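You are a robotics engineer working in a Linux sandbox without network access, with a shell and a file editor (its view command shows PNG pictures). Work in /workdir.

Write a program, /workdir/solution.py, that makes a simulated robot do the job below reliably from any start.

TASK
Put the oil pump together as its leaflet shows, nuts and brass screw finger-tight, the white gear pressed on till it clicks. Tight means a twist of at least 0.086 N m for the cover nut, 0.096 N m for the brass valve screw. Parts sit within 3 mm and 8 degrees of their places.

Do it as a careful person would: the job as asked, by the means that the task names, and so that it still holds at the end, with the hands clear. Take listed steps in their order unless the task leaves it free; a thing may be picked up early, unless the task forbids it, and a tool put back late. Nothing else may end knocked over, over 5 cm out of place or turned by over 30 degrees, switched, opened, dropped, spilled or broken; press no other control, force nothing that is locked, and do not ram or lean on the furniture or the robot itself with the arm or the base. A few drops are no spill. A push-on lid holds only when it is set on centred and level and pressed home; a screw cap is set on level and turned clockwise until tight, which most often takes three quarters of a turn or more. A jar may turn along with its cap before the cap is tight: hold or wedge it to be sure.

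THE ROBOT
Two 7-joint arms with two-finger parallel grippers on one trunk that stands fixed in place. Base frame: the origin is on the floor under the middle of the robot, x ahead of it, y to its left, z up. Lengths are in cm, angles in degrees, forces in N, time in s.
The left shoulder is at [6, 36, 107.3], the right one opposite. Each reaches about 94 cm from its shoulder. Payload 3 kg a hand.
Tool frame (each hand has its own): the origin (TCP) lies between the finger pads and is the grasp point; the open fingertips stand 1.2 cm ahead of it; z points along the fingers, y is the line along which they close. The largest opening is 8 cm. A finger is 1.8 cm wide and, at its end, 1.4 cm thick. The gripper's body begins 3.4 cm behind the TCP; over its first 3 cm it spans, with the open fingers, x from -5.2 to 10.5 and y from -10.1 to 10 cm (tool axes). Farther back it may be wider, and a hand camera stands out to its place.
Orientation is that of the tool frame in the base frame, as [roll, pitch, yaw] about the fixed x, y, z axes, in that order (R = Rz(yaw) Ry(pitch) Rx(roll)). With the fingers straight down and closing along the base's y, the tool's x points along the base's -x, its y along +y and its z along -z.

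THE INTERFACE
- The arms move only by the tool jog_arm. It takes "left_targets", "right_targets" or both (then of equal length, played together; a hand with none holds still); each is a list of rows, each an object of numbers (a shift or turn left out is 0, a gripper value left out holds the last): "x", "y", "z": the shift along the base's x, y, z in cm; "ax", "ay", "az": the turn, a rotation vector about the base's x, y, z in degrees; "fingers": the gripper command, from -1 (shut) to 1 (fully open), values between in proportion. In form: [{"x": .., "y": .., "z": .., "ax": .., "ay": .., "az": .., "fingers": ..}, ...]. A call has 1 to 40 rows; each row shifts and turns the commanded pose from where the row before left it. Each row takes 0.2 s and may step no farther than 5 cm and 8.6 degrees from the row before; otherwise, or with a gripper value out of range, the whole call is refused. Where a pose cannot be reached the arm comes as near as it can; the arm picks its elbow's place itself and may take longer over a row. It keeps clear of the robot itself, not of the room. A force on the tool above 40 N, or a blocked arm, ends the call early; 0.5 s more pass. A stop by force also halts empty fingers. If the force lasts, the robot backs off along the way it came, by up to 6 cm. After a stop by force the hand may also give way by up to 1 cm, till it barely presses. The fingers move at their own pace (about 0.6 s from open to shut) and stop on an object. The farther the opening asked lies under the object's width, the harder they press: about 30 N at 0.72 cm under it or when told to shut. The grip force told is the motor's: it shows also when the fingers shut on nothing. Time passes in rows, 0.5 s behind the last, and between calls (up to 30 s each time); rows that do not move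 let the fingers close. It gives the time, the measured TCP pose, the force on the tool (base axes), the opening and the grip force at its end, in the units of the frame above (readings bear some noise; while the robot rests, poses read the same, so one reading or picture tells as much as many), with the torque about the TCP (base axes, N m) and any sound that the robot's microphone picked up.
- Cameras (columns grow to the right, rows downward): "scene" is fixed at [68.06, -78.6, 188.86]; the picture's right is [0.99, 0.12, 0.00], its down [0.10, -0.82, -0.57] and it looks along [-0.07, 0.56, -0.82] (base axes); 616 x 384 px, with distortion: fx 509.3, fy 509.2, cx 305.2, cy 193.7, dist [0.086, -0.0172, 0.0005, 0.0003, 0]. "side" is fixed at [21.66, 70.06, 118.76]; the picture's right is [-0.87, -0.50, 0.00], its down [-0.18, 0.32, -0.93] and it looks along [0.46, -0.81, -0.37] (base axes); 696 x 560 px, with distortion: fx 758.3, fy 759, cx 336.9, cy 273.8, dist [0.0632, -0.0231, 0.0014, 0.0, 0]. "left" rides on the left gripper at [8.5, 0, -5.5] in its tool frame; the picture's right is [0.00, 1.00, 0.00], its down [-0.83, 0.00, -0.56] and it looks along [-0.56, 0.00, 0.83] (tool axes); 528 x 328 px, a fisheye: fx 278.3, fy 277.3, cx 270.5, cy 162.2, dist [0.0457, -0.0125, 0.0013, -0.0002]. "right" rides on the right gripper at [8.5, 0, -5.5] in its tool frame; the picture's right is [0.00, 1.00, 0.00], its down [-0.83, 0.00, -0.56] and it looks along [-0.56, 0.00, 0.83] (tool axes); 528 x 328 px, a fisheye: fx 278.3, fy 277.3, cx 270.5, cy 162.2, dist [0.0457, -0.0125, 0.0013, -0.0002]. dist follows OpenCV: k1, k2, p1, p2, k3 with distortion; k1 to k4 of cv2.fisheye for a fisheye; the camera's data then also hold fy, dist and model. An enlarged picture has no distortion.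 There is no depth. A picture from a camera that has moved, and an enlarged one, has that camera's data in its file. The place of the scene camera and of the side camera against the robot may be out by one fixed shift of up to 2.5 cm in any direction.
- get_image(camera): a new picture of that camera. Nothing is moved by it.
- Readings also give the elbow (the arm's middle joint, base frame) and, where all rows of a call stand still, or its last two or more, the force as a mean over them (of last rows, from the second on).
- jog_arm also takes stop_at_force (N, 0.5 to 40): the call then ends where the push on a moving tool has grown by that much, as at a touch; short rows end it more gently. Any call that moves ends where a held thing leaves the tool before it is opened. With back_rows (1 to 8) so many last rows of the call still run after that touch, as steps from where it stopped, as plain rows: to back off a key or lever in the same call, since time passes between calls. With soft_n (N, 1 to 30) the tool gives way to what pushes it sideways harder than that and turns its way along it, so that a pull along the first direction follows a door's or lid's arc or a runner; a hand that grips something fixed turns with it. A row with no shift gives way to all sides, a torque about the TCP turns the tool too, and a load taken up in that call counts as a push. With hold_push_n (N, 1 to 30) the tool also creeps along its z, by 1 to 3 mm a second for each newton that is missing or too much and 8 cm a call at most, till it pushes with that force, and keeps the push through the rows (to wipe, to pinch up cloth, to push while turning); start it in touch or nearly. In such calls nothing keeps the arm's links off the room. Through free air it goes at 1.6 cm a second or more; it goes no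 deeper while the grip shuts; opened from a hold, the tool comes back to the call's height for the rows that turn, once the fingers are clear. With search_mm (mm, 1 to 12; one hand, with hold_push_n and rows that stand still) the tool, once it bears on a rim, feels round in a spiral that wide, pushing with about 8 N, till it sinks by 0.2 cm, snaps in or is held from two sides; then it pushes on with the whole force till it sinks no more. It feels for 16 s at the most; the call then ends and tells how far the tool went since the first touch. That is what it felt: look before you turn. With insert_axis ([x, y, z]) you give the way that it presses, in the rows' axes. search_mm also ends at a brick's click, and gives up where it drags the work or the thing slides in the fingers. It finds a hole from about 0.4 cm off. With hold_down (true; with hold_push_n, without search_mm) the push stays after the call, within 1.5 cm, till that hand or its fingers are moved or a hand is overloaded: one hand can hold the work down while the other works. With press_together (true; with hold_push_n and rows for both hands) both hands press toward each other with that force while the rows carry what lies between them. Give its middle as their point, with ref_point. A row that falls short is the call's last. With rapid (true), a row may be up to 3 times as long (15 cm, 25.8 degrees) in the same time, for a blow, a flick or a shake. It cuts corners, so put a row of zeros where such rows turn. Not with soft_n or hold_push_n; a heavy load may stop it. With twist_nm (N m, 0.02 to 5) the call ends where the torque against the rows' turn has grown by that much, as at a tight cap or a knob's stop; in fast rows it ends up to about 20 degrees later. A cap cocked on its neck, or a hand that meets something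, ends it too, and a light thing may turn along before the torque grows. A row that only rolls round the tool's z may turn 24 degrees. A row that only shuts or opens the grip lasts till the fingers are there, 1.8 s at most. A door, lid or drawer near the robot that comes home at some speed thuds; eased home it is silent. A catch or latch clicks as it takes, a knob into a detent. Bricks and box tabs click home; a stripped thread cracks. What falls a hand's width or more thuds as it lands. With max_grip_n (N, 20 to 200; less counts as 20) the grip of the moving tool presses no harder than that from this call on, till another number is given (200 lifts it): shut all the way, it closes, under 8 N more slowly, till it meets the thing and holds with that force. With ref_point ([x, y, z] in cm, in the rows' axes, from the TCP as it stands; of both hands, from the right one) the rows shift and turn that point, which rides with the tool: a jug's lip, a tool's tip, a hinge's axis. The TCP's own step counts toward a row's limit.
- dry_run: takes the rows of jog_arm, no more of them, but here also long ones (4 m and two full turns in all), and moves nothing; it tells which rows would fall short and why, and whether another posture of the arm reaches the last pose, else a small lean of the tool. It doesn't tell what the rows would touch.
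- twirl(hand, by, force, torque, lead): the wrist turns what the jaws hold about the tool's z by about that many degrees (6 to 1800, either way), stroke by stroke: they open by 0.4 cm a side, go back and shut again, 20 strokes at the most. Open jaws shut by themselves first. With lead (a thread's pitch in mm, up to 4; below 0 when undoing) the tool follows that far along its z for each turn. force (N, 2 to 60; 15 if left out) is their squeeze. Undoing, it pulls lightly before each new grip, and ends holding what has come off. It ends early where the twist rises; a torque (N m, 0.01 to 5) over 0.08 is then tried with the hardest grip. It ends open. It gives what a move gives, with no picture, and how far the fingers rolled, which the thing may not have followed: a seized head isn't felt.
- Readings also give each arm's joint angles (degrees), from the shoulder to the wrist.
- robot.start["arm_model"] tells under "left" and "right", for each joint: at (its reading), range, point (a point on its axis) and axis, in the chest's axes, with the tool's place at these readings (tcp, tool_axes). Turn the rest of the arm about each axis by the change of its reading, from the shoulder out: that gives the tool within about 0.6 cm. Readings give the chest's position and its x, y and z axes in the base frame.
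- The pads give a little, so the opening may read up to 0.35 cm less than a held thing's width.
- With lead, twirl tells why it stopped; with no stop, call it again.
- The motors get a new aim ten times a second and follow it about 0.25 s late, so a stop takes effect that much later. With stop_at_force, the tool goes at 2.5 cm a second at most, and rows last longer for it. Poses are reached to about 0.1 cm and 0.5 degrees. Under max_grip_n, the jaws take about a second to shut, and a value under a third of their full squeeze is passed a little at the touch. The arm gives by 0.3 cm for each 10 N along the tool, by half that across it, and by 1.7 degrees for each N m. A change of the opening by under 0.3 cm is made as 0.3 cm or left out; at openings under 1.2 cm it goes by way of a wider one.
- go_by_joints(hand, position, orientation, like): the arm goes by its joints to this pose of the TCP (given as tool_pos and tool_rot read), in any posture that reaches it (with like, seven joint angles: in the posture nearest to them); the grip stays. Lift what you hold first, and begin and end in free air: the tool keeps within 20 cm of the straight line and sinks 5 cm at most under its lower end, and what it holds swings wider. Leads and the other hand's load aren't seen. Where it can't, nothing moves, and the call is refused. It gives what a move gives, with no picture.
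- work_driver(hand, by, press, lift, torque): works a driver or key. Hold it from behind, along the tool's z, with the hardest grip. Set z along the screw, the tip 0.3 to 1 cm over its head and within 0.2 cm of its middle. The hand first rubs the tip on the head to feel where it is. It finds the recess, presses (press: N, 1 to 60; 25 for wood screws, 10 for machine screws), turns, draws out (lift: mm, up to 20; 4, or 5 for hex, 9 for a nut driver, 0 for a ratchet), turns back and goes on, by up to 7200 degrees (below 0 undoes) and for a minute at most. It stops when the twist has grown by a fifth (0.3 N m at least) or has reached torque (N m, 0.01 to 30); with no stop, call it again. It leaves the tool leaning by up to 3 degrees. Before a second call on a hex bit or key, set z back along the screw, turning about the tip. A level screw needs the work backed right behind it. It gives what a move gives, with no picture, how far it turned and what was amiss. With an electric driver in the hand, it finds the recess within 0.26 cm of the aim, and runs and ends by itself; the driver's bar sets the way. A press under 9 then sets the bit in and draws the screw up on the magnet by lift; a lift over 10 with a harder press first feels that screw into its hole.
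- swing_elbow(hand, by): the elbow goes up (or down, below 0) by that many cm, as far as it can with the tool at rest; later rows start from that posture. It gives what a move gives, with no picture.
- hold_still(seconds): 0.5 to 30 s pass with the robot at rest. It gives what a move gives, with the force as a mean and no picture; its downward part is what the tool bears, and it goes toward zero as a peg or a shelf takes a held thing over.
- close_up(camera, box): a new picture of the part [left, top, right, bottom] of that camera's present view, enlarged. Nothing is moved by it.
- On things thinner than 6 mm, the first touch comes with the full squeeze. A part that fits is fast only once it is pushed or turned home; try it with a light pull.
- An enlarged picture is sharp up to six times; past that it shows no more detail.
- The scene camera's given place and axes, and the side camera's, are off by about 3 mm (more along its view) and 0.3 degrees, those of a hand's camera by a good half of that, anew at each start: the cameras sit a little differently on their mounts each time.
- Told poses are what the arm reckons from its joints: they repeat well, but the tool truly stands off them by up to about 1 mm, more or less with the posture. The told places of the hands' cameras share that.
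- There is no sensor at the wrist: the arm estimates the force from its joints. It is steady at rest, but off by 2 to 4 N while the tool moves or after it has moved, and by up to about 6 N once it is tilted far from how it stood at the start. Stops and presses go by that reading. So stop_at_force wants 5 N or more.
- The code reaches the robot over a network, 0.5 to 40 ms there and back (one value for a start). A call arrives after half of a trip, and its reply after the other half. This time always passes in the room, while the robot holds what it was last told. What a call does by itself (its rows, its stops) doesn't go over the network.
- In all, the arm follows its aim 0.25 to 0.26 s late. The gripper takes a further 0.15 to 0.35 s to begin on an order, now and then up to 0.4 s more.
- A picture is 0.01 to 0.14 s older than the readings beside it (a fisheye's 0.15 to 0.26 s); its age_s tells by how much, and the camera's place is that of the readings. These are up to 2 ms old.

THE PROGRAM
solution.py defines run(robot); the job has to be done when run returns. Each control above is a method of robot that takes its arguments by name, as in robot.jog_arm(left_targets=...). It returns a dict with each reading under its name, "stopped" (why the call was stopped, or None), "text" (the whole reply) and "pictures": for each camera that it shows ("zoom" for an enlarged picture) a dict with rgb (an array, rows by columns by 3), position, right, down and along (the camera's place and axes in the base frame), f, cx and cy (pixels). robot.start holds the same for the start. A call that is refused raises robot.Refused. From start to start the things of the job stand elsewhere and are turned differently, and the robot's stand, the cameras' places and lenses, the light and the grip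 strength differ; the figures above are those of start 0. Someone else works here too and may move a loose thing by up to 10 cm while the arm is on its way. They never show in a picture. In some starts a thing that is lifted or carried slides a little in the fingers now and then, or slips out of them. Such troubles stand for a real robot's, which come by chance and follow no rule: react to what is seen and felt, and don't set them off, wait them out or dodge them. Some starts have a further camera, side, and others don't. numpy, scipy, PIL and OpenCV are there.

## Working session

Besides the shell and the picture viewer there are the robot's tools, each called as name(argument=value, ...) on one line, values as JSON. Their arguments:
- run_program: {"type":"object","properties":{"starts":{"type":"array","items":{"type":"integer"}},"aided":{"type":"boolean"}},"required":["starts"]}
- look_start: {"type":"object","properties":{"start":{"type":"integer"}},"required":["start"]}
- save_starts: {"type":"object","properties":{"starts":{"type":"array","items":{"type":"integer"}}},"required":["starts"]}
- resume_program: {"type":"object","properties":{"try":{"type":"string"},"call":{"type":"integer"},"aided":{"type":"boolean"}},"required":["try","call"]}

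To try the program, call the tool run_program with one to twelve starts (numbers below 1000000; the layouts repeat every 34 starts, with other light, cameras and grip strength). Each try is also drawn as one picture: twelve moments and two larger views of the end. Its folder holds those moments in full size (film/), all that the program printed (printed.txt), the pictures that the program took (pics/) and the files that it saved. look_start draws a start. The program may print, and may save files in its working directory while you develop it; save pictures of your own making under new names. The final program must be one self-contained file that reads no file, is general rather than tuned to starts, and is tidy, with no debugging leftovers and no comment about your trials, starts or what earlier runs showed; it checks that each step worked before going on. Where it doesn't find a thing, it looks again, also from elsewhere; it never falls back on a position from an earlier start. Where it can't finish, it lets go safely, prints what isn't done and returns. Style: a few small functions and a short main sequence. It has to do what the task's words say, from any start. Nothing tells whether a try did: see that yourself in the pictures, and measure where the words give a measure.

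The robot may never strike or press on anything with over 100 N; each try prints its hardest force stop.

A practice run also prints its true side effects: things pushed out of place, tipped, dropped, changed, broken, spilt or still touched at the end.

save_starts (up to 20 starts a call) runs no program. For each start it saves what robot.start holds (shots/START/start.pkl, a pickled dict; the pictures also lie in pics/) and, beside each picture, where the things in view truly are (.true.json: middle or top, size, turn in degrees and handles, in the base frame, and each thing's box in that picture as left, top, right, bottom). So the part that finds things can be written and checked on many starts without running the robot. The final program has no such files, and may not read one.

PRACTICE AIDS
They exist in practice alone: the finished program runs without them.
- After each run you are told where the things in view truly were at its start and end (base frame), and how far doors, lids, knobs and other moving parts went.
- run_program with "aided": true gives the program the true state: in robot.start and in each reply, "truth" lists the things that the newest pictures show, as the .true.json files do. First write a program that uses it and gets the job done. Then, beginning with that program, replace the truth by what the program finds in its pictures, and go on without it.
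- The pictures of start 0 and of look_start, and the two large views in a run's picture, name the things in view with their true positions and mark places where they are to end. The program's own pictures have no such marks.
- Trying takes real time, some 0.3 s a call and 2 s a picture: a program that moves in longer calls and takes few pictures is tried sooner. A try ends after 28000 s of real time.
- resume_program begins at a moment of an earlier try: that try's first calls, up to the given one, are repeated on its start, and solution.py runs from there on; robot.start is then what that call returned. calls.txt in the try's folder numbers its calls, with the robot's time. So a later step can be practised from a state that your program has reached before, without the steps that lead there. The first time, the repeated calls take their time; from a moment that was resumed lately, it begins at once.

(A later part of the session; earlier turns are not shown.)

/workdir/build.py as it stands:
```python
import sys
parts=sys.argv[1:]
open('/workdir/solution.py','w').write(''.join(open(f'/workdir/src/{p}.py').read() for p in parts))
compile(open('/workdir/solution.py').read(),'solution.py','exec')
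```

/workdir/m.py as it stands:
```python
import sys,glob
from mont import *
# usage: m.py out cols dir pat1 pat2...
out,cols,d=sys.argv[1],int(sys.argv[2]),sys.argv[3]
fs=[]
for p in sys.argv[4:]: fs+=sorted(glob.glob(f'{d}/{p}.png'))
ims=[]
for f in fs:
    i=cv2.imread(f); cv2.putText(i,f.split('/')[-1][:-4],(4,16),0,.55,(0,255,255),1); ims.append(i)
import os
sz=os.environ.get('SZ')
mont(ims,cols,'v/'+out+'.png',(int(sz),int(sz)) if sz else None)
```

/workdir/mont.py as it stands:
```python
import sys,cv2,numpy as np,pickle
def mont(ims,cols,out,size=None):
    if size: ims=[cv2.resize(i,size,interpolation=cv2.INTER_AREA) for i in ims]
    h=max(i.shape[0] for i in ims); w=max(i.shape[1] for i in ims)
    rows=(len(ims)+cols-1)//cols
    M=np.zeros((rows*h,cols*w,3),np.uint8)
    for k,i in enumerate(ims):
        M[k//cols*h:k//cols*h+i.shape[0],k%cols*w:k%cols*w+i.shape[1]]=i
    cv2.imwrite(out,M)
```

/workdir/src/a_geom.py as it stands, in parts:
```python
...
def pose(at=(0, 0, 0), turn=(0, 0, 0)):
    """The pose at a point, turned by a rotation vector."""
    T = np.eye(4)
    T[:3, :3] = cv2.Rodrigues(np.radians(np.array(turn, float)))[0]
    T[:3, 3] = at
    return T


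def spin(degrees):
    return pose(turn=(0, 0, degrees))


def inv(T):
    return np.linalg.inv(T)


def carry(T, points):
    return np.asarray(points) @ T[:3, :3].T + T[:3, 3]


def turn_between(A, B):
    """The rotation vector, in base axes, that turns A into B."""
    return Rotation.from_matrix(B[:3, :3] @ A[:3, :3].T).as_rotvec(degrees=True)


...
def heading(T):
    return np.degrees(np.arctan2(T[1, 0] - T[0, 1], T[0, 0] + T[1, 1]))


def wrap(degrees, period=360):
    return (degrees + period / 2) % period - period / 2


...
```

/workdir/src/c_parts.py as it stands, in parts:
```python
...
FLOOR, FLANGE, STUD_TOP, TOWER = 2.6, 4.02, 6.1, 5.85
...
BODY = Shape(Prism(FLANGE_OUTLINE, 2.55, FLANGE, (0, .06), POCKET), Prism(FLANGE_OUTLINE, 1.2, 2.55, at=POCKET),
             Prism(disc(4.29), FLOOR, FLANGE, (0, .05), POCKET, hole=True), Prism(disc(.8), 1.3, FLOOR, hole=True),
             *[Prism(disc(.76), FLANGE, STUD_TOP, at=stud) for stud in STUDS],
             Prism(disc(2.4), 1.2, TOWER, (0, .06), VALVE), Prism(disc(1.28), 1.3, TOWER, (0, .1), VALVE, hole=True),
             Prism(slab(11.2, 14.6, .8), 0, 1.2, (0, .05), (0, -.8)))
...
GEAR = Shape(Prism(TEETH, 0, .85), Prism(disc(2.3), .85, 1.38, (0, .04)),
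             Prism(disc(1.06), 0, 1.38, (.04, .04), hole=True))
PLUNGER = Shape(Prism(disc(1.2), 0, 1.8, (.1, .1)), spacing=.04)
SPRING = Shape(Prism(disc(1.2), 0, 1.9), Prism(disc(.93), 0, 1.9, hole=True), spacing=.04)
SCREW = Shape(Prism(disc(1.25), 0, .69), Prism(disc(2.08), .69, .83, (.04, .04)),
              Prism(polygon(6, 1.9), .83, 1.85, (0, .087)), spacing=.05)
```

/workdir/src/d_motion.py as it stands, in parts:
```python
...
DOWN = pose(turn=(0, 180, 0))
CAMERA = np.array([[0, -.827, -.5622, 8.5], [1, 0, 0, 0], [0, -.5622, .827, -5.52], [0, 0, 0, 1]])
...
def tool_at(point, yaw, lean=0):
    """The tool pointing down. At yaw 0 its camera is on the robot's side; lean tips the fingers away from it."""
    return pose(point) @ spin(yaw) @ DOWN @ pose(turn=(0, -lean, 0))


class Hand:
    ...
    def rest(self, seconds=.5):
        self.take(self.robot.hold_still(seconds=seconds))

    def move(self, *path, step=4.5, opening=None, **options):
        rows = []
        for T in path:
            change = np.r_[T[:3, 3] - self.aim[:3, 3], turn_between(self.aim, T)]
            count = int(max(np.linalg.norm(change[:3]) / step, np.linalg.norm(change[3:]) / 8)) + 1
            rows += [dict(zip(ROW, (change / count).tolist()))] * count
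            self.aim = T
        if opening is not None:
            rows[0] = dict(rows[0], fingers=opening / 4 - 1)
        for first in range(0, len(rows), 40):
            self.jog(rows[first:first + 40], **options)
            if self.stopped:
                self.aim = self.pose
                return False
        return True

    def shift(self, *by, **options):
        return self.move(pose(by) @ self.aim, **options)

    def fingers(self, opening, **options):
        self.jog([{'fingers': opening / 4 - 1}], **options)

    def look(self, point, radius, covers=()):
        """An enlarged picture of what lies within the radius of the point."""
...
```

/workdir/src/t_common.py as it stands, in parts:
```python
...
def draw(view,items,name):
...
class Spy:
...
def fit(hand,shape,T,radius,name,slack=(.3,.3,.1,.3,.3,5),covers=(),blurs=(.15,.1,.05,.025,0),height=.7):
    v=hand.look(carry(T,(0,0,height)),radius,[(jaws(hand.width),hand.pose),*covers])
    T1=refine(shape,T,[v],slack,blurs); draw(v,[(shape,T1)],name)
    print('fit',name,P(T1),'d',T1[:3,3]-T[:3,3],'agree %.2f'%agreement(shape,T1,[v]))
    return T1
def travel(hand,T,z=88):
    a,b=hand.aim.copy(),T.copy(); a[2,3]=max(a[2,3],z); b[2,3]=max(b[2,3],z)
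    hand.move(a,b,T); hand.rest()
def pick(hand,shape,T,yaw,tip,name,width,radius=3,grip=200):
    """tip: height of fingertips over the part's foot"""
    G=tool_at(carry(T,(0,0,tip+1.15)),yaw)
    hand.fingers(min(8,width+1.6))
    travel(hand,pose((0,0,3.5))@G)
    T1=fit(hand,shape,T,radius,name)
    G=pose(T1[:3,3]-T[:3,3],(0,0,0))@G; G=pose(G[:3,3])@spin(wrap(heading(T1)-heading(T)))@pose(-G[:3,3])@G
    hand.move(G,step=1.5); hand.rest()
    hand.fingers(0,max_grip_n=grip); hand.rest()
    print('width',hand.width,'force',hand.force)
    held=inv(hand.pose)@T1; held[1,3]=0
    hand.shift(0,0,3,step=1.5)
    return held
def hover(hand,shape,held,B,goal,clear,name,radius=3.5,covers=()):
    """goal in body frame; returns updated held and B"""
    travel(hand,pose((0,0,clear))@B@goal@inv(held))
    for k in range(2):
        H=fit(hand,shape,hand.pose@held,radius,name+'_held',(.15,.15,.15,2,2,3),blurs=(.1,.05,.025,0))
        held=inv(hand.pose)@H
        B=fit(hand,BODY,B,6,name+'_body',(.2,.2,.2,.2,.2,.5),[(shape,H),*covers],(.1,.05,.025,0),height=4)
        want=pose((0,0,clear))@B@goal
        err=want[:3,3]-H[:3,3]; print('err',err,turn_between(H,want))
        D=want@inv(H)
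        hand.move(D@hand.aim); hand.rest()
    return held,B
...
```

View /workdir/v/a.png

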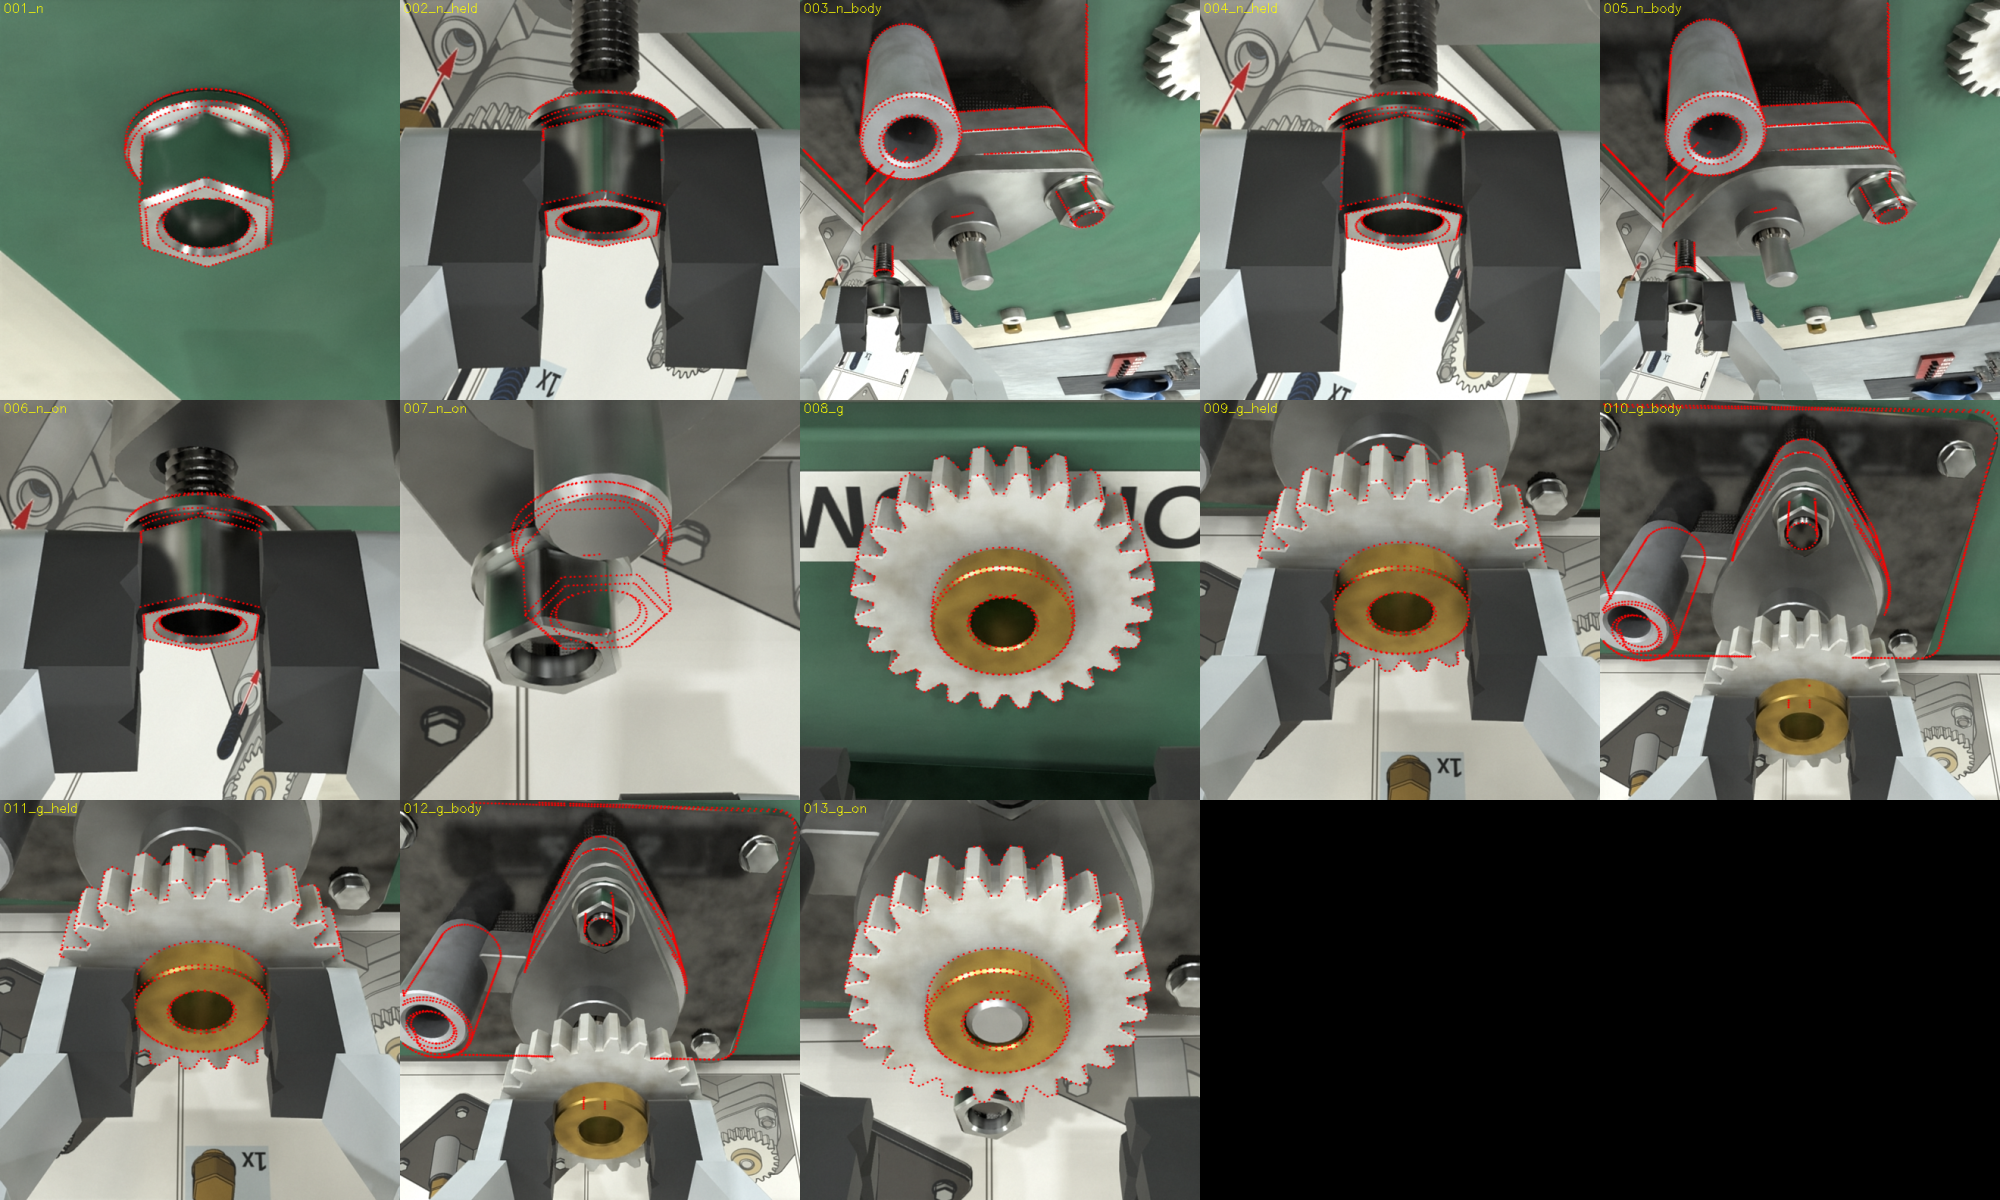

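```bash
cd /workdir; cat > src/t3.py <<'E'

def run(robot):
    robot=Spy(robot); L,R=Hand(robot,'left'),Hand(robot,'right')
    robot.h='right'
    hand=R; c=carry(R.pose,(0,0,1.15)); foot=c[2]-.45; tip=.45; lean=15; yaw=60; span=60; af=1.3
    def at(y,z): return pose((*c[:2],z+tip))@spin(y)@DOWN@pose(turn=(0,-lean,0))@pose((0,0,-1.15))
    def show(s): print(s,hand.pose[:3,3]-hand.aim[:3,3],turn_between(hand.aim,hand.pose).round(1),hand.force,hand.width)
    for stroke in range(6):
        for k in range(1,int(span/20)+1):
            foot-=.125/18
            hand.move(at(yaw-20*k,foot)); show('turn')
        hand.fingers(af+.55); show('open')
        hand.move(at(yaw-span,foot+1.),at(yaw-span/2,foot+1.),at(yaw,foot+1.),at(yaw,foot)); show('back')
        hand.fingers(0,max_grip_n=200); show('shut')
E
python3 build.py a_geom b_vision c_parts d_motion t_common t3; sed -n 334,339p runs/011_start4/calls.txt
```

```text
334 420.5 s hold_still
335 423.5 s jog_arm
336 424.5 s hold_still
337 424.6 s close_up
338 425.8 s jog_arm
339 426.9 s jog_arm
```

resume_program(try="011_start4", call=336)

```text
start 4: the program ran to its end; ended at 479 s after 38 calls; force stops 0; side effects: op nut is still touched; picture: runs/012_start4/film.png
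truly, at the start (base frame, cm): outer rotor middle [66.4, 5.3, 75.9], turned -62.0 degrees; inner rotor middle [59.2, 12.2, 75.9], turned -126.0 degrees; pump shaft middle [72.0, 16.5, 78.3], turned -90.0 degrees; pump cover middle [69.7, -31.2, 76.0], turned -145.0 degrees; relief plunger middle [67.2, 19.6, 76.1], turned -19.0 degrees; blue relief spring middle [78.2, 15.3, 74.9], turned -25.0 degrees; cover nut middle [67.9, -23.2, 75.7], turned -91.0 degrees; cover nut middle [61.8, -37.8, 75.7], turned 151.0 degrees; white drive gear middle [60.2, -9.4, 75.9], turned 24.0 degrees; brass valve screw middle [72.9, 22.4, 74.9], turned -126.0 degrees; oil pump body middle [70.7, -10.0, 78.2], turned -90.0 degrees; oil pump leaflet middle [88.1, -10.0, 87.3], turned -90.0 degrees
truly, at the end (base frame, cm): pump shaft middle [70.7, -9.3, 79.5], turned -92.0 degrees; pump cover middle [70.8, -9.3, 80.0], turned -91.0 degrees; relief plunger middle [67.2, 19.6, 76.1], turned -19.0 degrees; blue relief spring middle [78.2, 15.3, 74.9], turned -25.0 degrees; cover nut middle [67.1, -9.2, 80.6], turned -55.0 degrees; cover nut middle [74.3, -9.3, 81.3], turned -120.0 degrees; white drive gear middle [60.2, -9.4, 75.9], turned 24.0 degrees; brass valve screw middle [72.9, 22.4, 74.9], turned -126.0 degrees; oil pump body middle [70.7, -10.1, 78.2], turned -91.0 degrees; oil pump leaflet middle [88.1, -10.0, 87.3], turned -90.0 degrees
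turn [-0.016 -0.016 -0.024] [-0.  -0.   0.1] [ 0.1  2.9 -1.9] 1.22
turn [0.005 0.024 0.003] [-0.   0.   0.4] [ 0.7  1.9 -1.9] 1.22
turn [-0.017 -0.008  0.   ] [ 0.1 -0.1  0.2] [ 3.7  3.2 -3.3] 1.22
open [-0.017  0.002  0.   ] [0.1 0.  0.3] [-1.4 -0.5 -0.8] 1.82
back [-0.106 -0.08   0.04 ] [-0.3 -0.2  0. ] [-0.4  0.5  1. ] 1.82
shut [-0.056 -0.11   0.04 ] [-0.3 -0.2  0. ] [ 0.8 -0.1  0.2] 1.22
turn [-0.086 -0.066  0.037] [-0.3 -0.1  0.4] [-0.4 -0.6  0.3] 1.22
turn [-0.105 -0.036  0.024] [-0.2  0.   0.1] [-1.6  0.6 -0.1] 1.22
turn [-0.117 -0.008  0.041] [-0.1 -0.   0.1] [-0.2  4.  -2.2] 1.22
open [-0.117 -0.018  0.031] [-0.1 -0.   0.2] [-2.4 -0.2 -2. ] 1.82
back [-0.096 -0.21   0.021] [-0.3 -0.2  0. ] [-1.7  0.8  0. ] 1.82
shut [-0.106 -0.2    0.041] [-0.3 -0.2  0.5] [-1.9  0.4 -0.2] 1.22
turn [-0.136 -0.156  0.058] [-0.4 -0.   0.2] [-1.  -0.5  0.3] 1.22
turn [-0.175 -0.076  0.035] [-0.2  0.   0.2] [-3.3  0.4  0. ] 1.22
turn [-0.187 -0.018  0.052] [-0.1  0.1  0.3] [-2.9  4.5 -0.6] 1.22
open [-0.187 -0.018  0.042] [-0.2  0.1  0.1] [-1.2  0.5  0.3] 1.82
back [-0.096 -0.16   0.102] [-0.4 -0.2  0.1] [-1.   1.6 -0.8] 1.82
shut [-0.076 -0.17   0.112] [-0.3 -0.3  0.1] [-0.4  1.3 -0.9] 1.22
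turn [-0.126 -0.136  0.099] [-0.3 -0.1 -0.1] [-0.3  1.  -0.4] 1.22
turn [-0.155 -0.086  0.066] [-0.1 -0.   0.2] [-1.4  3.5  2. ] 1.22
turn [-0.137 -0.038  0.103] [ 0.  -0.  -0.1] [-2.7  3.6 -1.5] 1.22
open [-0.127 -0.048  0.093] [ 0.   0.  -0.2] [-1.5 -0.8 -1.2] 1.82
back [-0.156 -0.27   0.133] [-0.2 -0.2  0.1] [0.2 0.7 1. ] 1.82
shut [-0.106 -0.3    0.133] [-0.2 -0.2  0.1] [ 2.7 -0.4  0.9] 1.22
turn [-0.196 -0.216  0.13 ] [-0.3 -0.1  0. ] [-0.9 -0.3  1. ] 1.22
turn [-0.245 -0.136  0.137] [-0.2  0.   0.2] [-4.6  1.9  0.1] 1.22
turn [-0.237 -0.068  0.114] [-0.1  0.1  0.2] [-1.   4.6 -0.1] 1.22
open [-0.237 -0.078  0.114] [-0.1  0.1  0.1] [ 0.  -0.1 -0.2] 1.82
back [-0.166 -0.29   0.214] [-0.3 -0.1  0.1] [-2.2  1.7 -0.2] 1.82
shut [-0.096 -0.27   0.134] [-0.3 -0.2  0. ] [ 0.3 -0.4 -0.4] 1.22
turn [-0.176 -0.216  0.121] [-0.4 -0.2  0.3] [-0.4 -0.9  0.5] 1.22
turn [-0.195 -0.156  0.108] [-0.3 -0.   0. ] [-2.8  1.7 -0.1] 1.22
turn [-0.197 -0.098  0.124] [-0.1  0.1  0.1] [-3.3  5.5  1. ] 1.22
open [-0.197 -0.108  0.114] [-0.1  0.1 -0.2] [-2.6  0.4  0.4] 1.82
back [-0.246 -0.3    0.204] [-0.3 -0.2  0. ] [-2.1  0.1 -0.8] 1.82
shut [-0.126 -0.36   0.094] [-0.2 -0.2 -0.1] [ 1.  -1.2  0.2] 1.22
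```

```bash
cd /workdir; cat runs/012_start4/printed.txt | cut -c1-300
```

```text
turn [-0.016 -0.016 -0.024] [-0.  -0.   0.1] [ 0.1  2.9 -1.9] 1.22
turn [0.005 0.024 0.003] [-0.   0.   0.4] [ 0.7  1.9 -1.9] 1.22
turn [-0.017 -0.008  0.   ] [ 0.1 -0.1  0.2] [ 3.7  3.2 -3.3] 1.22
open [-0.017  0.002  0.   ] [0.1 0.  0.3] [-1.4 -0.5 -0.8] 1.82
back [-0.106 -0.08   0.04 ] [-0.3 -0.2  0. ] [-0.4  0.5  1. ] 1.82
shut [-0.056 -0.11   0.04 ] [-0.3 -0.2  0. ] [ 0.8 -0.1  0.2] 1.22
turn [-0.086 -0.066  0.037] [-0.3 -0.1  0.4] [-0.4 -0.6  0.3] 1.22
turn [-0.105 -0.036  0.024] [-0.2  0.   0.1] [-1.6  0.6 -0.1] 1.22
turn [-0.117 -0.008  0.041] [-0.1 -0.   0.1] [-0.2  4.  -2.2] 1.22
open [-0.117 -0.018  0.031] [-0.1 -0.   0.2] [-2.4 -0.2 -2. ] 1.82
back [-0.096 -0.21   0.021] [-0.3 -0.2  0. ] [-1.7  0.8  0. ] 1.82
shut [-0.106 -0.2    0.041] [-0.3 -0.2  0.5] [-1.9  0.4 -0.2] 1.22
turn [-0.136 -0.156  0.058] [-0.4 -0.   0.2] [-1.  -0.5  0.3] 1.22
turn [-0.175 -0.076  0.035] [-0.2  0.   0.2] [-3.3  0.4  0. ] 1.22
turn [-0.187 -0.018  0.052] [-0.1  0.1  0.3] [-2.9  4.5 -0.6] 1.22
open [-0.187 -0.018  0.042] [-0.2  0.1  0.1] [-1.2  0.5  0.3] 1.82
back [-0.096 -0.16   0.102] [-0.4 -0.2  0.1] [-1.   1.6 -0.8] 1.82
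shut [-0.076 -0.17   0.112] [-0.3 -0.3  0.1] [-0.4  1.3 -0.9] 1.22
turn [-0.126 -0.136  0.099] [-0.3 -0.1 -0.1] [-0.3  1.  -0.4] 1.22
turn [-0.155 -0.086  0.066] [-0.1 -0.   0.2] [-1.4  3.5  2. ] 1.22
turn [-0.137 -0.038  0.103] [ 0.  -0.  -0.1] [-2.7  3.6 -1.5] 1.22
open [-0.127 -0.048  0.093] [ 0.   0.  -0.2] [-1.5 -0.8 -1.2] 1.82
back [-0.156 -0.27   0.133] [-0.2 -0.2  0.1] [0.2 0.7 1. ] 1.82
shut [-0.106 -0.3    0.133] [-0.2 -0.2  0.1] [ 2.7 -0.4  0.9] 1.22
turn [-0.196 -0.216  0.13 ] [-0.3 -0.1  0. ] [-0.9 -0.3  1. ] 1.22
turn [-0.245 -0.136  0.137] [-0.2  0.   0.2] [-4.6  1.9  0.1] 1.22
turn [-0.237 -0.068  0.114] [-0.1  0.1  0.2] [-1.   4.6 -0.1] 1.22
open [-0.237 -0.078  0.114] [-0.1  0.1  0.1] [ 0.  -0.1 -0.2] 1.82
back [-0.166 -0.29   0.214] [-0.3 -0.1  0.1] [-2.2  1.7 -0.2] 1.82
shut [-0.096 -0.27   0.134] [-0.3 -0.2  0. ] [ 0.3 -0.4 -0.4] 1.22
turn [-0.176 -0.216  0.121] [-0.4 -0.2  0.3] [-0.4 -0.9  0.5] 1.22
turn [-0.195 -0.156  0.108] [-0.3 -0.   0. ] [-2.8  1.7 -0.1] 1.22
turn [-0.197 -0.098  0.124] [-0.1  0.1  0.1] [-3.3  5.5  1. ] 1.22
open [-0.197 -0.108  0.114] [-0.1  0.1 -0.2] [-2.6  0.4  0.4] 1.82
back [-0.246 -0.3    0.204] [-0.3 -0.2  0. ] [-2.1  0.1 -0.8] 1.82
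shut [-0.126 -0.36   0.094] [-0.2 -0.2 -0.1] [ 1.  -1.2  0.2] 1.22
```

```bash
cd /workdir; python3 - <<'E'
s=open('src/d_motion.py').read()
s=s.replace('''    def move(self, *path, step=4.5, opening=None, **options):
        rows = []
''','''    def move(self, *path, step=4.5, opening=None, free=True, **options):
        rows = []
        if free:
            self.aim = self.pose
''')
s=s.replace('''        return self.move(pose(by) @ self.aim, **options)''','''        return self.move(pose(by) @ self.aim, free=False, **options)''')
open('src/d_motion.py','w').write(s)
s=open('src/t_common.py').read()
s=s.replace("hand.move(D@hand.aim)","hand.move(D@hand.pose)").replace("hand.move(at(yaw-20*k,foot));","hand.move(at(yaw-20*k,foot),free=False);")
s=s.replace("at(yaw,foot+1.),at(yaw,foot))","at(yaw,foot+1.)); hand.move(at(yaw,foot)); print('   off',hand.pose[:3,3]-hand.aim[:3,3])")
open('src/t_common.py','w').write(s)
E
cat > src/t3.py <<'E'

def run(robot):
    robot=Spy(robot); L,R=Hand(robot,'left'),Hand(robot,'right')
    L.mount=inv(pose((.092,-.033,.116)))@CAMERA
    B=pose((70.8,-9.4,75.2),(0,0,-4))
    Gr=B@pose((0,0,6.2),(0,0,26))
    L.fingers(8)
    travel(L,tool_at(B[:3,3]+(0,0,13),-30))
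    B=fit(L,BODY,B,8,'body',(.3,.3,.1,.1,.1,2),height=3,covers=[(GEAR,Gr)])
    for name,shape,T,tip in [('pl',PLUNGER,pose((67.2,19.6,75.2)),1.15),('sp',SPRING,pose((78.2,15.3,74)),1.25)]:
        held=pick(L,shape,T,-30,tip,name,1.2,1.8,grip=20)
        goal=pose((0,-5,TOWER),(0,0,-55))
        held,B=hover(L,shape,held,B,goal,.4,name,2,[(GEAR,Gr)])
        robot.loud=True
        L.shift(0,0,-.4-tip+.15,step=.1,stop_at_force=6); L.rest()
        print('depth',(inv(B)@L.pose@held)[2,3]-TOWER,L.force)
        L.fingers(2); L.shift(0,0,4); L.rest()
        robot.loud=False
        v=L.look(carry(B,(0,-5,TOWER)),2); draw(v,[],name+'_in')
        print([t for t in robot.truth if 'relief' in t['name']])
    T=pose((72.9,22.4,74),(0,0,-126-30))
    y=wrap(heading(T)+90+30,60)-30
    held=pick(L,SCREW,T,y,.95,'bs',1.9,2)
    goal=pose((0,-5,TOWER),(0,0,heading(T)-y-50))
    held,B=hover(L,SCREW,held,B,goal,1.,'bs',2,[(GEAR,Gr)])
    robot.loud=True
    for k in range(16):
        L.shift(0,0,-.1)
        print('depth',(inv(B)@L.pose@held)[2,3]-TOWER,L.force)
        if L.force[2]>9: break
    v=L.look(carry(B,(0,-5,TOWER)),2); draw(v,[],'bs_in')
    print([t for t in robot.truth if 'relief' in t['name'] or 'brass' in t['name']])
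E
python3 build.py a_geom b_vision c_parts d_motion t_common t3; tail -1 runs/011_start4/calls.txt
```

```text
485 627.7 s jog_arm
```

resume_program(try="011_start4", call=485, aided=true)

```text
start 4: the program crashed; ended at 665 s after 35 calls; force stops 0; side effects: none; picture: runs/013_start4/film.png
truly, at the start (base frame, cm): outer rotor middle [66.4, 5.3, 75.9], turned -62.0 degrees; inner rotor middle [59.2, 12.2, 75.9], turned -126.0 degrees; pump shaft middle [72.0, 16.5, 78.3], turned -90.0 degrees; pump cover middle [69.7, -31.2, 76.0], turned -145.0 degrees; relief plunger middle [67.2, 19.6, 76.1], turned -19.0 degrees; blue relief spring middle [78.2, 15.3, 74.9], turned -25.0 degrees; cover nut middle [67.9, -23.2, 75.7], turned -91.0 degrees; cover nut middle [61.8, -37.8, 75.7], turned 151.0 degrees; white drive gear middle [60.2, -9.4, 75.9], turned 24.0 degrees; brass valve screw middle [72.9, 22.4, 74.9], turned -126.0 degrees; oil pump body middle [70.7, -10.0, 78.2], turned -90.0 degrees; oil pump leaflet middle [88.1, -10.0, 87.3], turned -90.0 degrees
truly, at the end (base frame, cm): pump shaft middle [70.8, -9.4, 79.5], turned -93.0 degrees; pump cover middle [70.9, -9.5, 80.0], turned -94.0 degrees; relief plunger middle [66.5, -14.6, 77.0], turned -142.0 degrees; blue relief spring middle [78.2, 15.3, 74.9], turned -25.0 degrees; cover nut middle [67.2, -9.2, 80.6], turned -58.0 degrees; cover nut middle [74.4, -9.7, 81.0], turned -109.0 degrees; white drive gear middle [70.8, -9.4, 81.9], turned 22.0 degrees; brass valve screw middle [72.9, 22.4, 74.9], turned -126.0 degrees; oil pump body middle [70.7, -10.2, 78.2], turned -94.0 degrees; oil pump leaflet middle [88.1, -10.0, 87.3], turned -90.0 degrees;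 bucket tappet middle [43.7, -67.5, 75.1], turned -90.0 degrees; bucket tappet middle [49.5, -67.5, 75.1], turned -90.0 degrees; red exhaust camshaft middle [56.8, -71.5, 77.4], turned -90.0 degrees
8  -2.207]
   #24 jog_arm t=653.1 {} [70.05, -13.14, 87.18] [1.5, -0.4, 1.0] [0.12, 0.2, 0.1] 1.09 ['left hand out of reach, approached as far as the arm can: row 1 (row 1: the arm is stretched; short by 3.7 cm and 2.0 degrees)'] []
   #26 jog_arm t=657.7 {'stop_at_force': 6} [70.03, -13.12, 85.8] [1.1, -0.4, 0.8] [0.07, 0.19, 0.1] 1.09 [] []
   #27 hold_still t=658.7 {'seconds': 0.5} [70.03, -13.13, 85.82] [0.8, -0.6, 0.7] [0.08, 0.15, 0.1] 1.09 [] []
depth 2.454602099417899 [ 0.8 -0.6  0.7]
   #28 jog_arm t=660.2 {} [70.02, -13.13, 85.82] [1.0, -0.5, 1.0] [0.08, 0.17, 0.1] 1.98 [] []
   #29 jog_arm t=661.1 {} [70.01, -13.08, 89.82] [0.9, 0.0, 0.8] [0.08, 0.07, 0.08] 1.98 [] []
   #30 hold_still t=662.2 {'seconds': 0.5} [69.98, -13.08, 89.78] [1.0, 0.0, 0.9] [0.09, 0.08, 0.08] 1.98 [] []
[{'name': 'relief plunger', 'centre': [66.5, -14.6, 77.0], 'size': [1.2, 1.2, 1.8], 'yaw': -142.0, 'tilt': 90, 'foot_top_z': [76.3, 77.8]}, {'name': 'blue relief spring', 'centre': [78.2, 15.3, 74.9], 'size': [1.2, 1.2, 1.9], 'yaw': -25.0, 'tilt': 0, 'foot_top_z': [74.0, 75.9]}]
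   #33 jog_arm t=664.1 {} [70.0, -13.12, 89.67] [0.5, -0.1, 1.7] [0.04, 0.1, 0.14] 2.82 ['left hand out of reach, approached as far as the arm can: row 1 (row 1: the arm is stretched; short by 2.3 cm and 2.0 degrees)'] []
Traceback (most recent call last):
  File "solution.py", line 456, in run
    held=pick(L,shape,T,-30,tip,name,1.2,1.8,grip=20)
  File "solution.py", line 410, in pick
    T1=fit(hand,shape,T,radius,name)
  File "solution.py", line 399, in fit
    T1=refine(shape,T,[v],slack,blurs); draw(v,[(shape,T1)],name)
  File "solution.py", line 232, in refine
    points, pixels, normals = view.edges(shape, T, 2 if blur > .04 else 1)
                              ~~~~~~~~~~^^^^^^^^^^^^^^^^^^^^^^^^^^^^^^^^^^
  File "solution.py", line 190, in edges
    seen[seen] = ~cover.hides(carry(inv(C), points[seen]), carry(inv(C), self.eye))
                  ~~~~~~~~~~~^^^^^^^^^^^^^^^^^^^^^^^^^^^^^^^^^^^^^^^^^^^^^^^^^^^^^^
  File "solution.py", line 143, in hides
    return self.contains(rays.reshape(-1, 3), slack).reshape(len(points), -1).any(1)
           ~~~~~~~~~~~~~~~~~~~~~~~~~~~~~~~~~~~~~~~~~~~~~~~~~^^^^^^^^^^^^^^^^^
ValueError: cannot reshape array of size 0 into shape (0,newaxis)
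```

```bash
cd /workdir; cat runs/013_start4/printed.txt | cut -c1-400;  SZ=330 python3 m.py a 6 runs/013_start4 '0*'
```

```text
fit body [70.796 -9.489 75.176] yaw -4.4 tilt 0.1 d [-0.004 -0.089 -0.024] agree 0.59
fit pl [67.135 19.591 75.324] yaw -0.7 tilt 0.3 d [-0.065 -0.009  0.124] agree 0.72
width 1.09 force [0.7 0.  2.3]
   #16 jog_arm t=648.6 {} [70.19, -12.97, 88.02] [0.8, 0.0, 1.4] [-0.03, 0.17, 0.05] 1.09 ['left hand out of reach, approached as far as the arm can: row 10 (row 10: the arm is stretched; short by 1.5 cm and 2.0 degrees)'] []
fit pl_held [ 70.224 -12.96   85.701] yaw -56.6 tilt 1.4 d [ 0.033  0.011 -0.023] agree 0.75
fit pl_body [70.785 -9.49  75.166] yaw -4.3 tilt 0.0 d [-0.011 -0.001 -0.01 ] agree 0.56
err [ 0.182 -1.511 -4.281] [ 0.421  1.306 -2.714]
   #20 jog_arm t=650.8 {} [70.08, -13.03, 87.48] [-0.3, -0.4, 0.3] [0.15, -0.03, 0.15] 1.09 ['left hand out of reach, approached as far as the arm can: row 1 (row 1: the arm is stretched; short by 1.7 cm and 1.0 degrees)'] []
fit pl_held [ 70.136 -13.003  85.172] yaw -57.2 tilt 1.1 d [-0.  0.  0.] agree 0.75
fit pl_body [70.788 -9.48  75.183] yaw -4.4 tilt 0.1 d [0.002 0.01  0.017] agree 0.56
err [ 0.278 -1.458 -3.734] [ 0.226  1.18  -2.207]
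   #24 jog_arm t=653.1 {} [70.05, -13.14, 87.18] [1.5, -0.4, 1.0] [0.12, 0.2, 0.1] 1.09 ['left hand out of reach, approached as far as the arm can: row 1 (row 1: the arm is stretched; short by 3.7 cm and 2.0 degrees)'] []
   #26 jog_arm t=657.7 {'stop_at_force': 6} [70.03, -13.12, 85.8] [1.1, -0.4, 0.8] [0.07, 0.19, 0.1] 1.09 [] []
   #27 hold_still t=658.7 {'seconds': 0.5} [70.03, -13.13, 85.82] [0.8, -0.6, 0.7] [0.08, 0.15, 0.1] 1.09 [] []
depth 2.454602099417899 [ 0.8 -0.6  0.7]
   #28 jog_arm t=660.2 {} [70.02, -13.13, 85.82] [1.0, -0.5, 1.0] [0.08, 0.17, 0.1] 1.98 [] []
   #29 jog_arm t=661.1 {} [70.01, -13.08, 89.82] [0.9, 0.0, 0.8] [0.08, 0.07, 0.08] 1.98 [] []
   #30 hold_still t=662.2 {'seconds': 0.5} [69.98, -13.08, 89.78] [1.0, 0.0, 0.9] [0.09, 0.08, 0.08] 1.98 [] []
[{'name': 'relief plunger', 'centre': [66.5, -14.6, 77.0], 'size': [1.2, 1.2, 1.8], 'yaw': -142.0, 'tilt': 90, 'foot_top_z': [76.3, 77.8]}, {'name': 'blue relief spring', 'centre': [78.2, 15.3, 74.9], 'size': [1.2, 1.2, 1.9], 'yaw': -25.0, 'tilt': 0, 'foot_top_z': [74.0, 75.9]}]
   #33 jog_arm t=664.1 {} [70.0, -13.12, 89.67] [0.5, -0.1, 1.7] [0.04, 0.1, 0.14] 2.82 ['left hand out of reach, approached as far as the arm can: row 1 (row 1: the arm is stretched; short by 2.3 cm and 2.0 degrees)'] []
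Traceback (most recent call last):
  File "solution.py", line 456, in run
    held=pick(L,shape,T,-30,tip,name,1.2,1.8,grip=20)
  File "solution.py", line 410, in pick
    T1=fit(hand,shape,T,radius,name)
  File "solution.py", line 399, in fit
    T1=refine(shape,T,[v],slack,blurs); draw(v,[(shape,T1)],name)
  File "solution.py", line 232, in refine
    points, pixels, normals = view.edges(shape, T, 2 if blur > .04 else 1)
                              ~~~~~~~~~~^^^^^^^^^^^^^^^^^^^^^^^^^^^^^^^^^^
  File "solution.py", line 190, in edges
    seen[seen] = ~cover.hides(carry(inv(C), points[seen]), carry(inv(C), self.eye))
                  ~~~~~~~~~~~^^^^^^^^^^^^^^^^^^^^^^^^^^^^^^^^^^^^^^^^^^^^^^^^^^^^^^
  File "solution.py", line 143, in hides
    return self.contains(rays.reshape(-1, 3), slack).reshape(len(points), -1).any(1)
           ~~~~~~~~~~~~~~~~~~~~~~~~~~~~~~~~~~~~~~~~~~~~~~~~~^^^^^^^^^^^^^^^^^
ValueError: cannot reshape array of size 0 into shape (0,newaxis)
```

View /workdir/v/a.png

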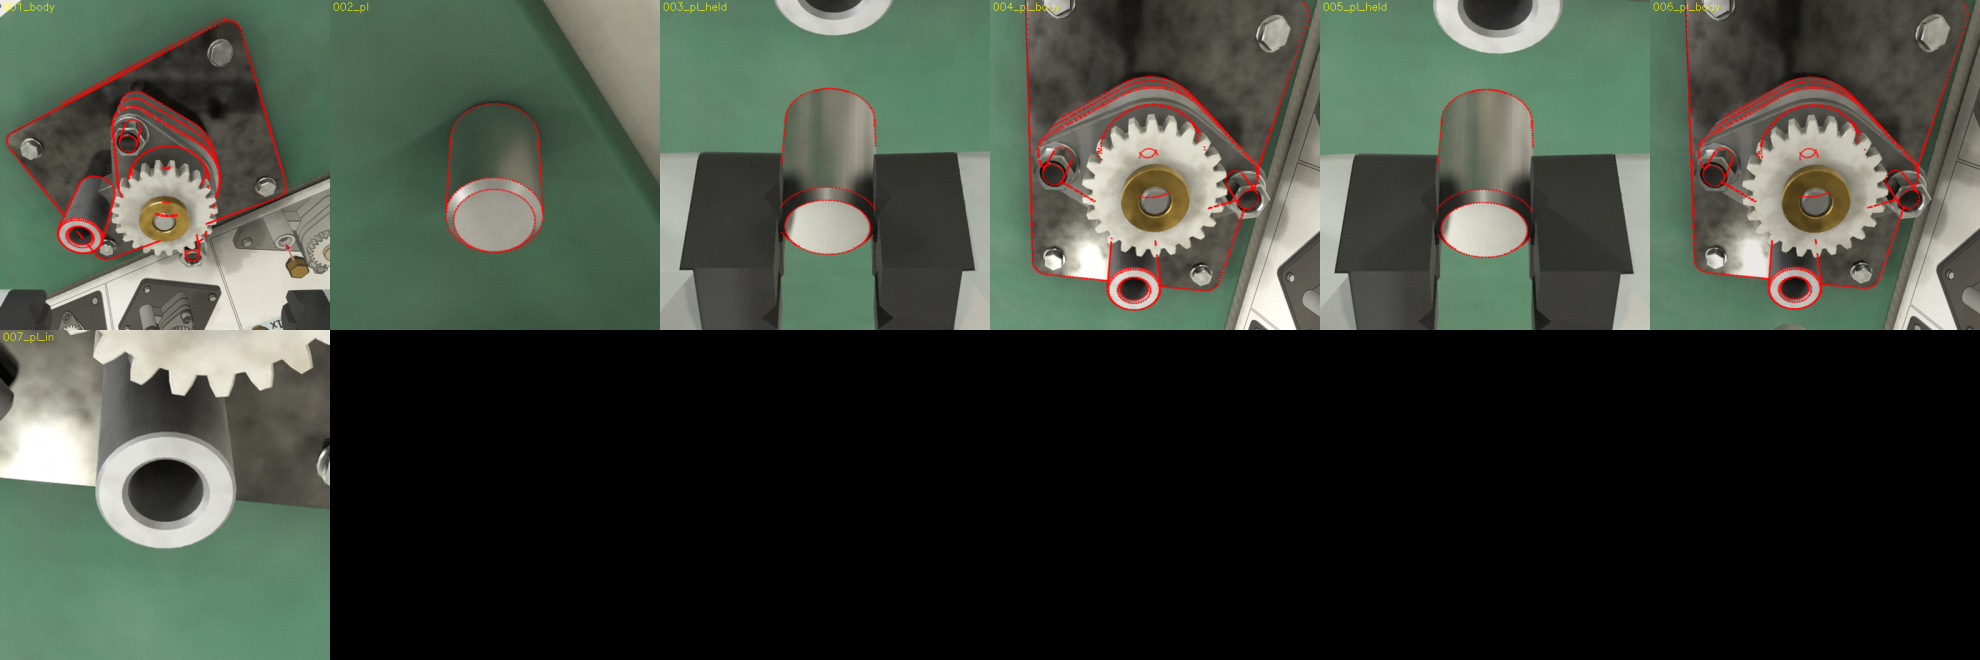

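```bash
cd /workdir; sed -i 's/reshape(len(points), -1).any(1)/reshape(-1, len(steps)).any(1)/' src/a_geom.py
python3 - <<'E'
s=open('src/t_common.py').read()
s=s.replace("radius=3,grip=200):","radius=3,grip=200,lean=0):").replace("G=tool_at(carry(T,(0,0,tip+1.15)),yaw)","G=tool_at(carry(T,(0,0,tip)),yaw,lean)@pose((0,0,-1.15))")
s=s.replace("def travel(hand,T,z=88)","def travel(hand,T,z=86)")
open('src/t_common.py','w').write(s)
s=open('src/t3.py').read()
s=s.replace("grip=20)","grip=20,lean=15)").replace(".95,'bs',1.9,2)","1.05,'bs',1.9,2,lean=15)").replace("-.4-tip+.15","-.4-tip+.3").replace("1.15),","1.2),")
s=s.replace("pose((0,-5,TOWER),(0,0,-55))","pose((0,-5,TOWER),(0,0,-15))").replace("heading(T)-y-50","heading(T)-y-35")
open('src/t3.py','w').write(s)
E
python3 build.py a_geom b_vision c_parts d_motion t_common t3
```

```text
(no output)
```

resume_program(try="011_start4", call=485, aided=true)

```text
start 4: the program ran to its end; ended at 717 s after 91 calls; force stops 0; side effects: op plug is still touched; picture: runs/014_start4/film.png
truly, at the start (base frame, cm): outer rotor middle [66.4, 5.3, 75.9], turned -62.0 degrees; inner rotor middle [59.2, 12.2, 75.9], turned -126.0 degrees; pump shaft middle [72.0, 16.5, 78.3], turned -90.0 degrees; pump cover middle [69.7, -31.2, 76.0], turned -145.0 degrees; relief plunger middle [67.2, 19.6, 76.1], turned -19.0 degrees; blue relief spring middle [78.2, 15.3, 74.9], turned -25.0 degrees; cover nut middle [67.9, -23.2, 75.7], turned -91.0 degrees; cover nut middle [61.8, -37.8, 75.7], turned 151.0 degrees; white drive gear middle [60.2, -9.4, 75.9], turned 24.0 degrees; brass valve screw middle [72.9, 22.4, 74.9], turned -126.0 degrees; oil pump body middle [70.7, -10.0, 78.2], turned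 -90.0 degrees; oil pump leaflet middle [88.1, -10.0, 87.3], turned -90.0 degrees
truly, at the end (base frame, cm): pump cover middle [70.9, -9.5, 80.0], turned -94.0 degrees; relief plunger middle [70.4, -14.5, 77.5], turned -50.0 degrees; blue relief spring middle [70.5, -14.4, 79.3], turned -43.0 degrees; cover nut middle [67.2, -9.2, 80.6], turned -58.0 degrees; cover nut middle [74.4, -9.7, 81.0], turned -109.0 degrees; white drive gear middle [70.8, -9.5, 81.9], turned 22.0 degrees; brass valve screw middle [70.4, -14.5, 81.9], turned -159.0 degrees; oil pump body middle [70.7, -10.3, 78.2], turned -94.0 degrees; oil pump leaflet middle [88.1, -10.0, 87.3], turned -90.0 degrees; bucket tappet middle [43.7, -67.5, 75.1], turned -90.0 degrees; bucket tappet middle [49.5, -67.5, 75.1], turned -90.0 degrees; red exhaust camshaft middle [56.8, -71.5, 77.4], turned -90.0 degrees
9 -0.002  0.028] [ 0.095 -0.175 -0.131]
   #76 jog_arm t=706.8 {} [70.3, -14.35, 84.47] [0.1, -0.2, 1.0] [0.06, -0.01, 0.08] 1.79 [] []
depth 0.9929435679003848 [ 0.1 -0.2  1. ]
   #77 jog_arm t=707.5 {} [70.28, -14.37, 84.32] [0.8, 0.3, 1.3] [-0.09, 0.1, 0.12] 1.79 [] []
depth 0.8431033328270008 [0.8 0.3 1.3]
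   #78 jog_arm t=708.2 {} [70.27, -14.37, 84.2] [0.7, 0.1, 1.5] [0.03, 0.1, 0.08] 1.79 [] []
depth 0.7231498701741135 [0.7 0.1 1.5]
   #79 jog_arm t=709.0 {} [70.29, -14.37, 84.09] [0.7, -0.2, 1.6] [0.06, 0.1, 0.11] 1.79 [] []
depth 0.6130623131650328 [ 0.7 -0.2  1.6]
   #80 jog_arm t=709.9 {} [70.26, -14.36, 83.98] [0.7, 0.7, 0.7] [-0.05, 0.08, 0.06] 1.79 [] []
depth 0.5027904772025238 [0.7 0.7 0.7]
   #81 jog_arm t=710.6 {} [70.27, -14.37, 83.93] [1.1, 0.0, 1.3] [0.11, 0.17, 0.04] 1.79 [] []
depth 0.4531541266740664 [1.1 0.  1.3]
   #82 jog_arm t=711.4 {} [70.27, -14.4, 83.78] [0.6, 0.1, 1.6] [0.03, 0.11, 0.07] 1.79 [] []
depth 0.30325865499485083 [0.6 0.1 1.6]
   #83 jog_arm t=712.1 {} [70.3, -14.38, 83.65] [1.2, 0.7, 1.3] [-0.01, 0.15, 0.12] 1.79 [] []
depth 0.17268520637969687 [1.2 0.7 1.3]
   #84 jog_arm t=713.0 {} [70.29, -14.38, 83.59] [0.4, 1.3, 1.9] [0.05, 0.07, 0.12] 1.79 [] []
depth 0.11310425010519687 [0.4 1.3 1.9]
   #85 jog_arm t=713.7 {} [70.28, -14.38, 83.59] [0.8, 1.0, 2.1] [0.03, 0.07, 0.13] 1.79 [] []
depth 0.11314889567454323 [0.8 1.  2.1]
   #86 jog_arm t=714.5 {} [70.28, -14.36, 83.48] [0.5, 1.8, 3.0] [0.05, 0.15, 0.18] 1.79 [] []
depth 0.003082520738432848 [0.5 1.8 3. ]
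   #87 jog_arm t=715.2 {} [70.28, -14.36, 83.48] [0.7, 1.3, 4.5] [0.03, 0.13, 0.16] 1.79 [] []
depth 0.003084707416276089 [0.7 1.3 4.5]
   #88 jog_arm t=716.0 {} [70.28, -14.36, 83.48] [0.4, 1.7, 6.1] [0.02, 0.17, 0.15] 1.79 [] []
depth 0.0034657611989334924 [0.4 1.7 6.1]
   #89 jog_arm t=716.7 {} [70.28, -14.36, 83.48] [-0.5, 2.2, 7.6] [0.06, 0.16, 0.14] 1.79 [] []
depth 0.0034657611989334924 [-0.5  2.2  7.6]
   #90 jog_arm t=717.4 {} [70.28, -14.36, 83.48] [-1.1, 2.6, 9.2] [0.08, 0.17, 0.16] 1.79 [] []
depth 0.0034657611989334924 [-1.1  2.6  9.2]
[{'name': 'relief plunger', 'centre': [70.4, -14.5, 77.5], 'size': [1.2, 1.2, 1.8], 'yaw': -50.0, 'tilt': 0, 'foot_top_z': [76.6, 78.4]}, {'name': 'blue relief spring', 'centre': [70.5, -14.4, 79.3], 'size': [1.2, 1.2, 1.9], 'yaw': -43.0, 'tilt': 0, 'foot_top_z': [78.4, 80.3]}, {'name': 'brass valve screw', 'centre': [70.4, -14.5, 81.9], 'size': [2.2, 1.9, 1.9], 'yaw': -159.0, 'tilt': 0, 'foot_top_z': [80.9, 82.8]}]
```

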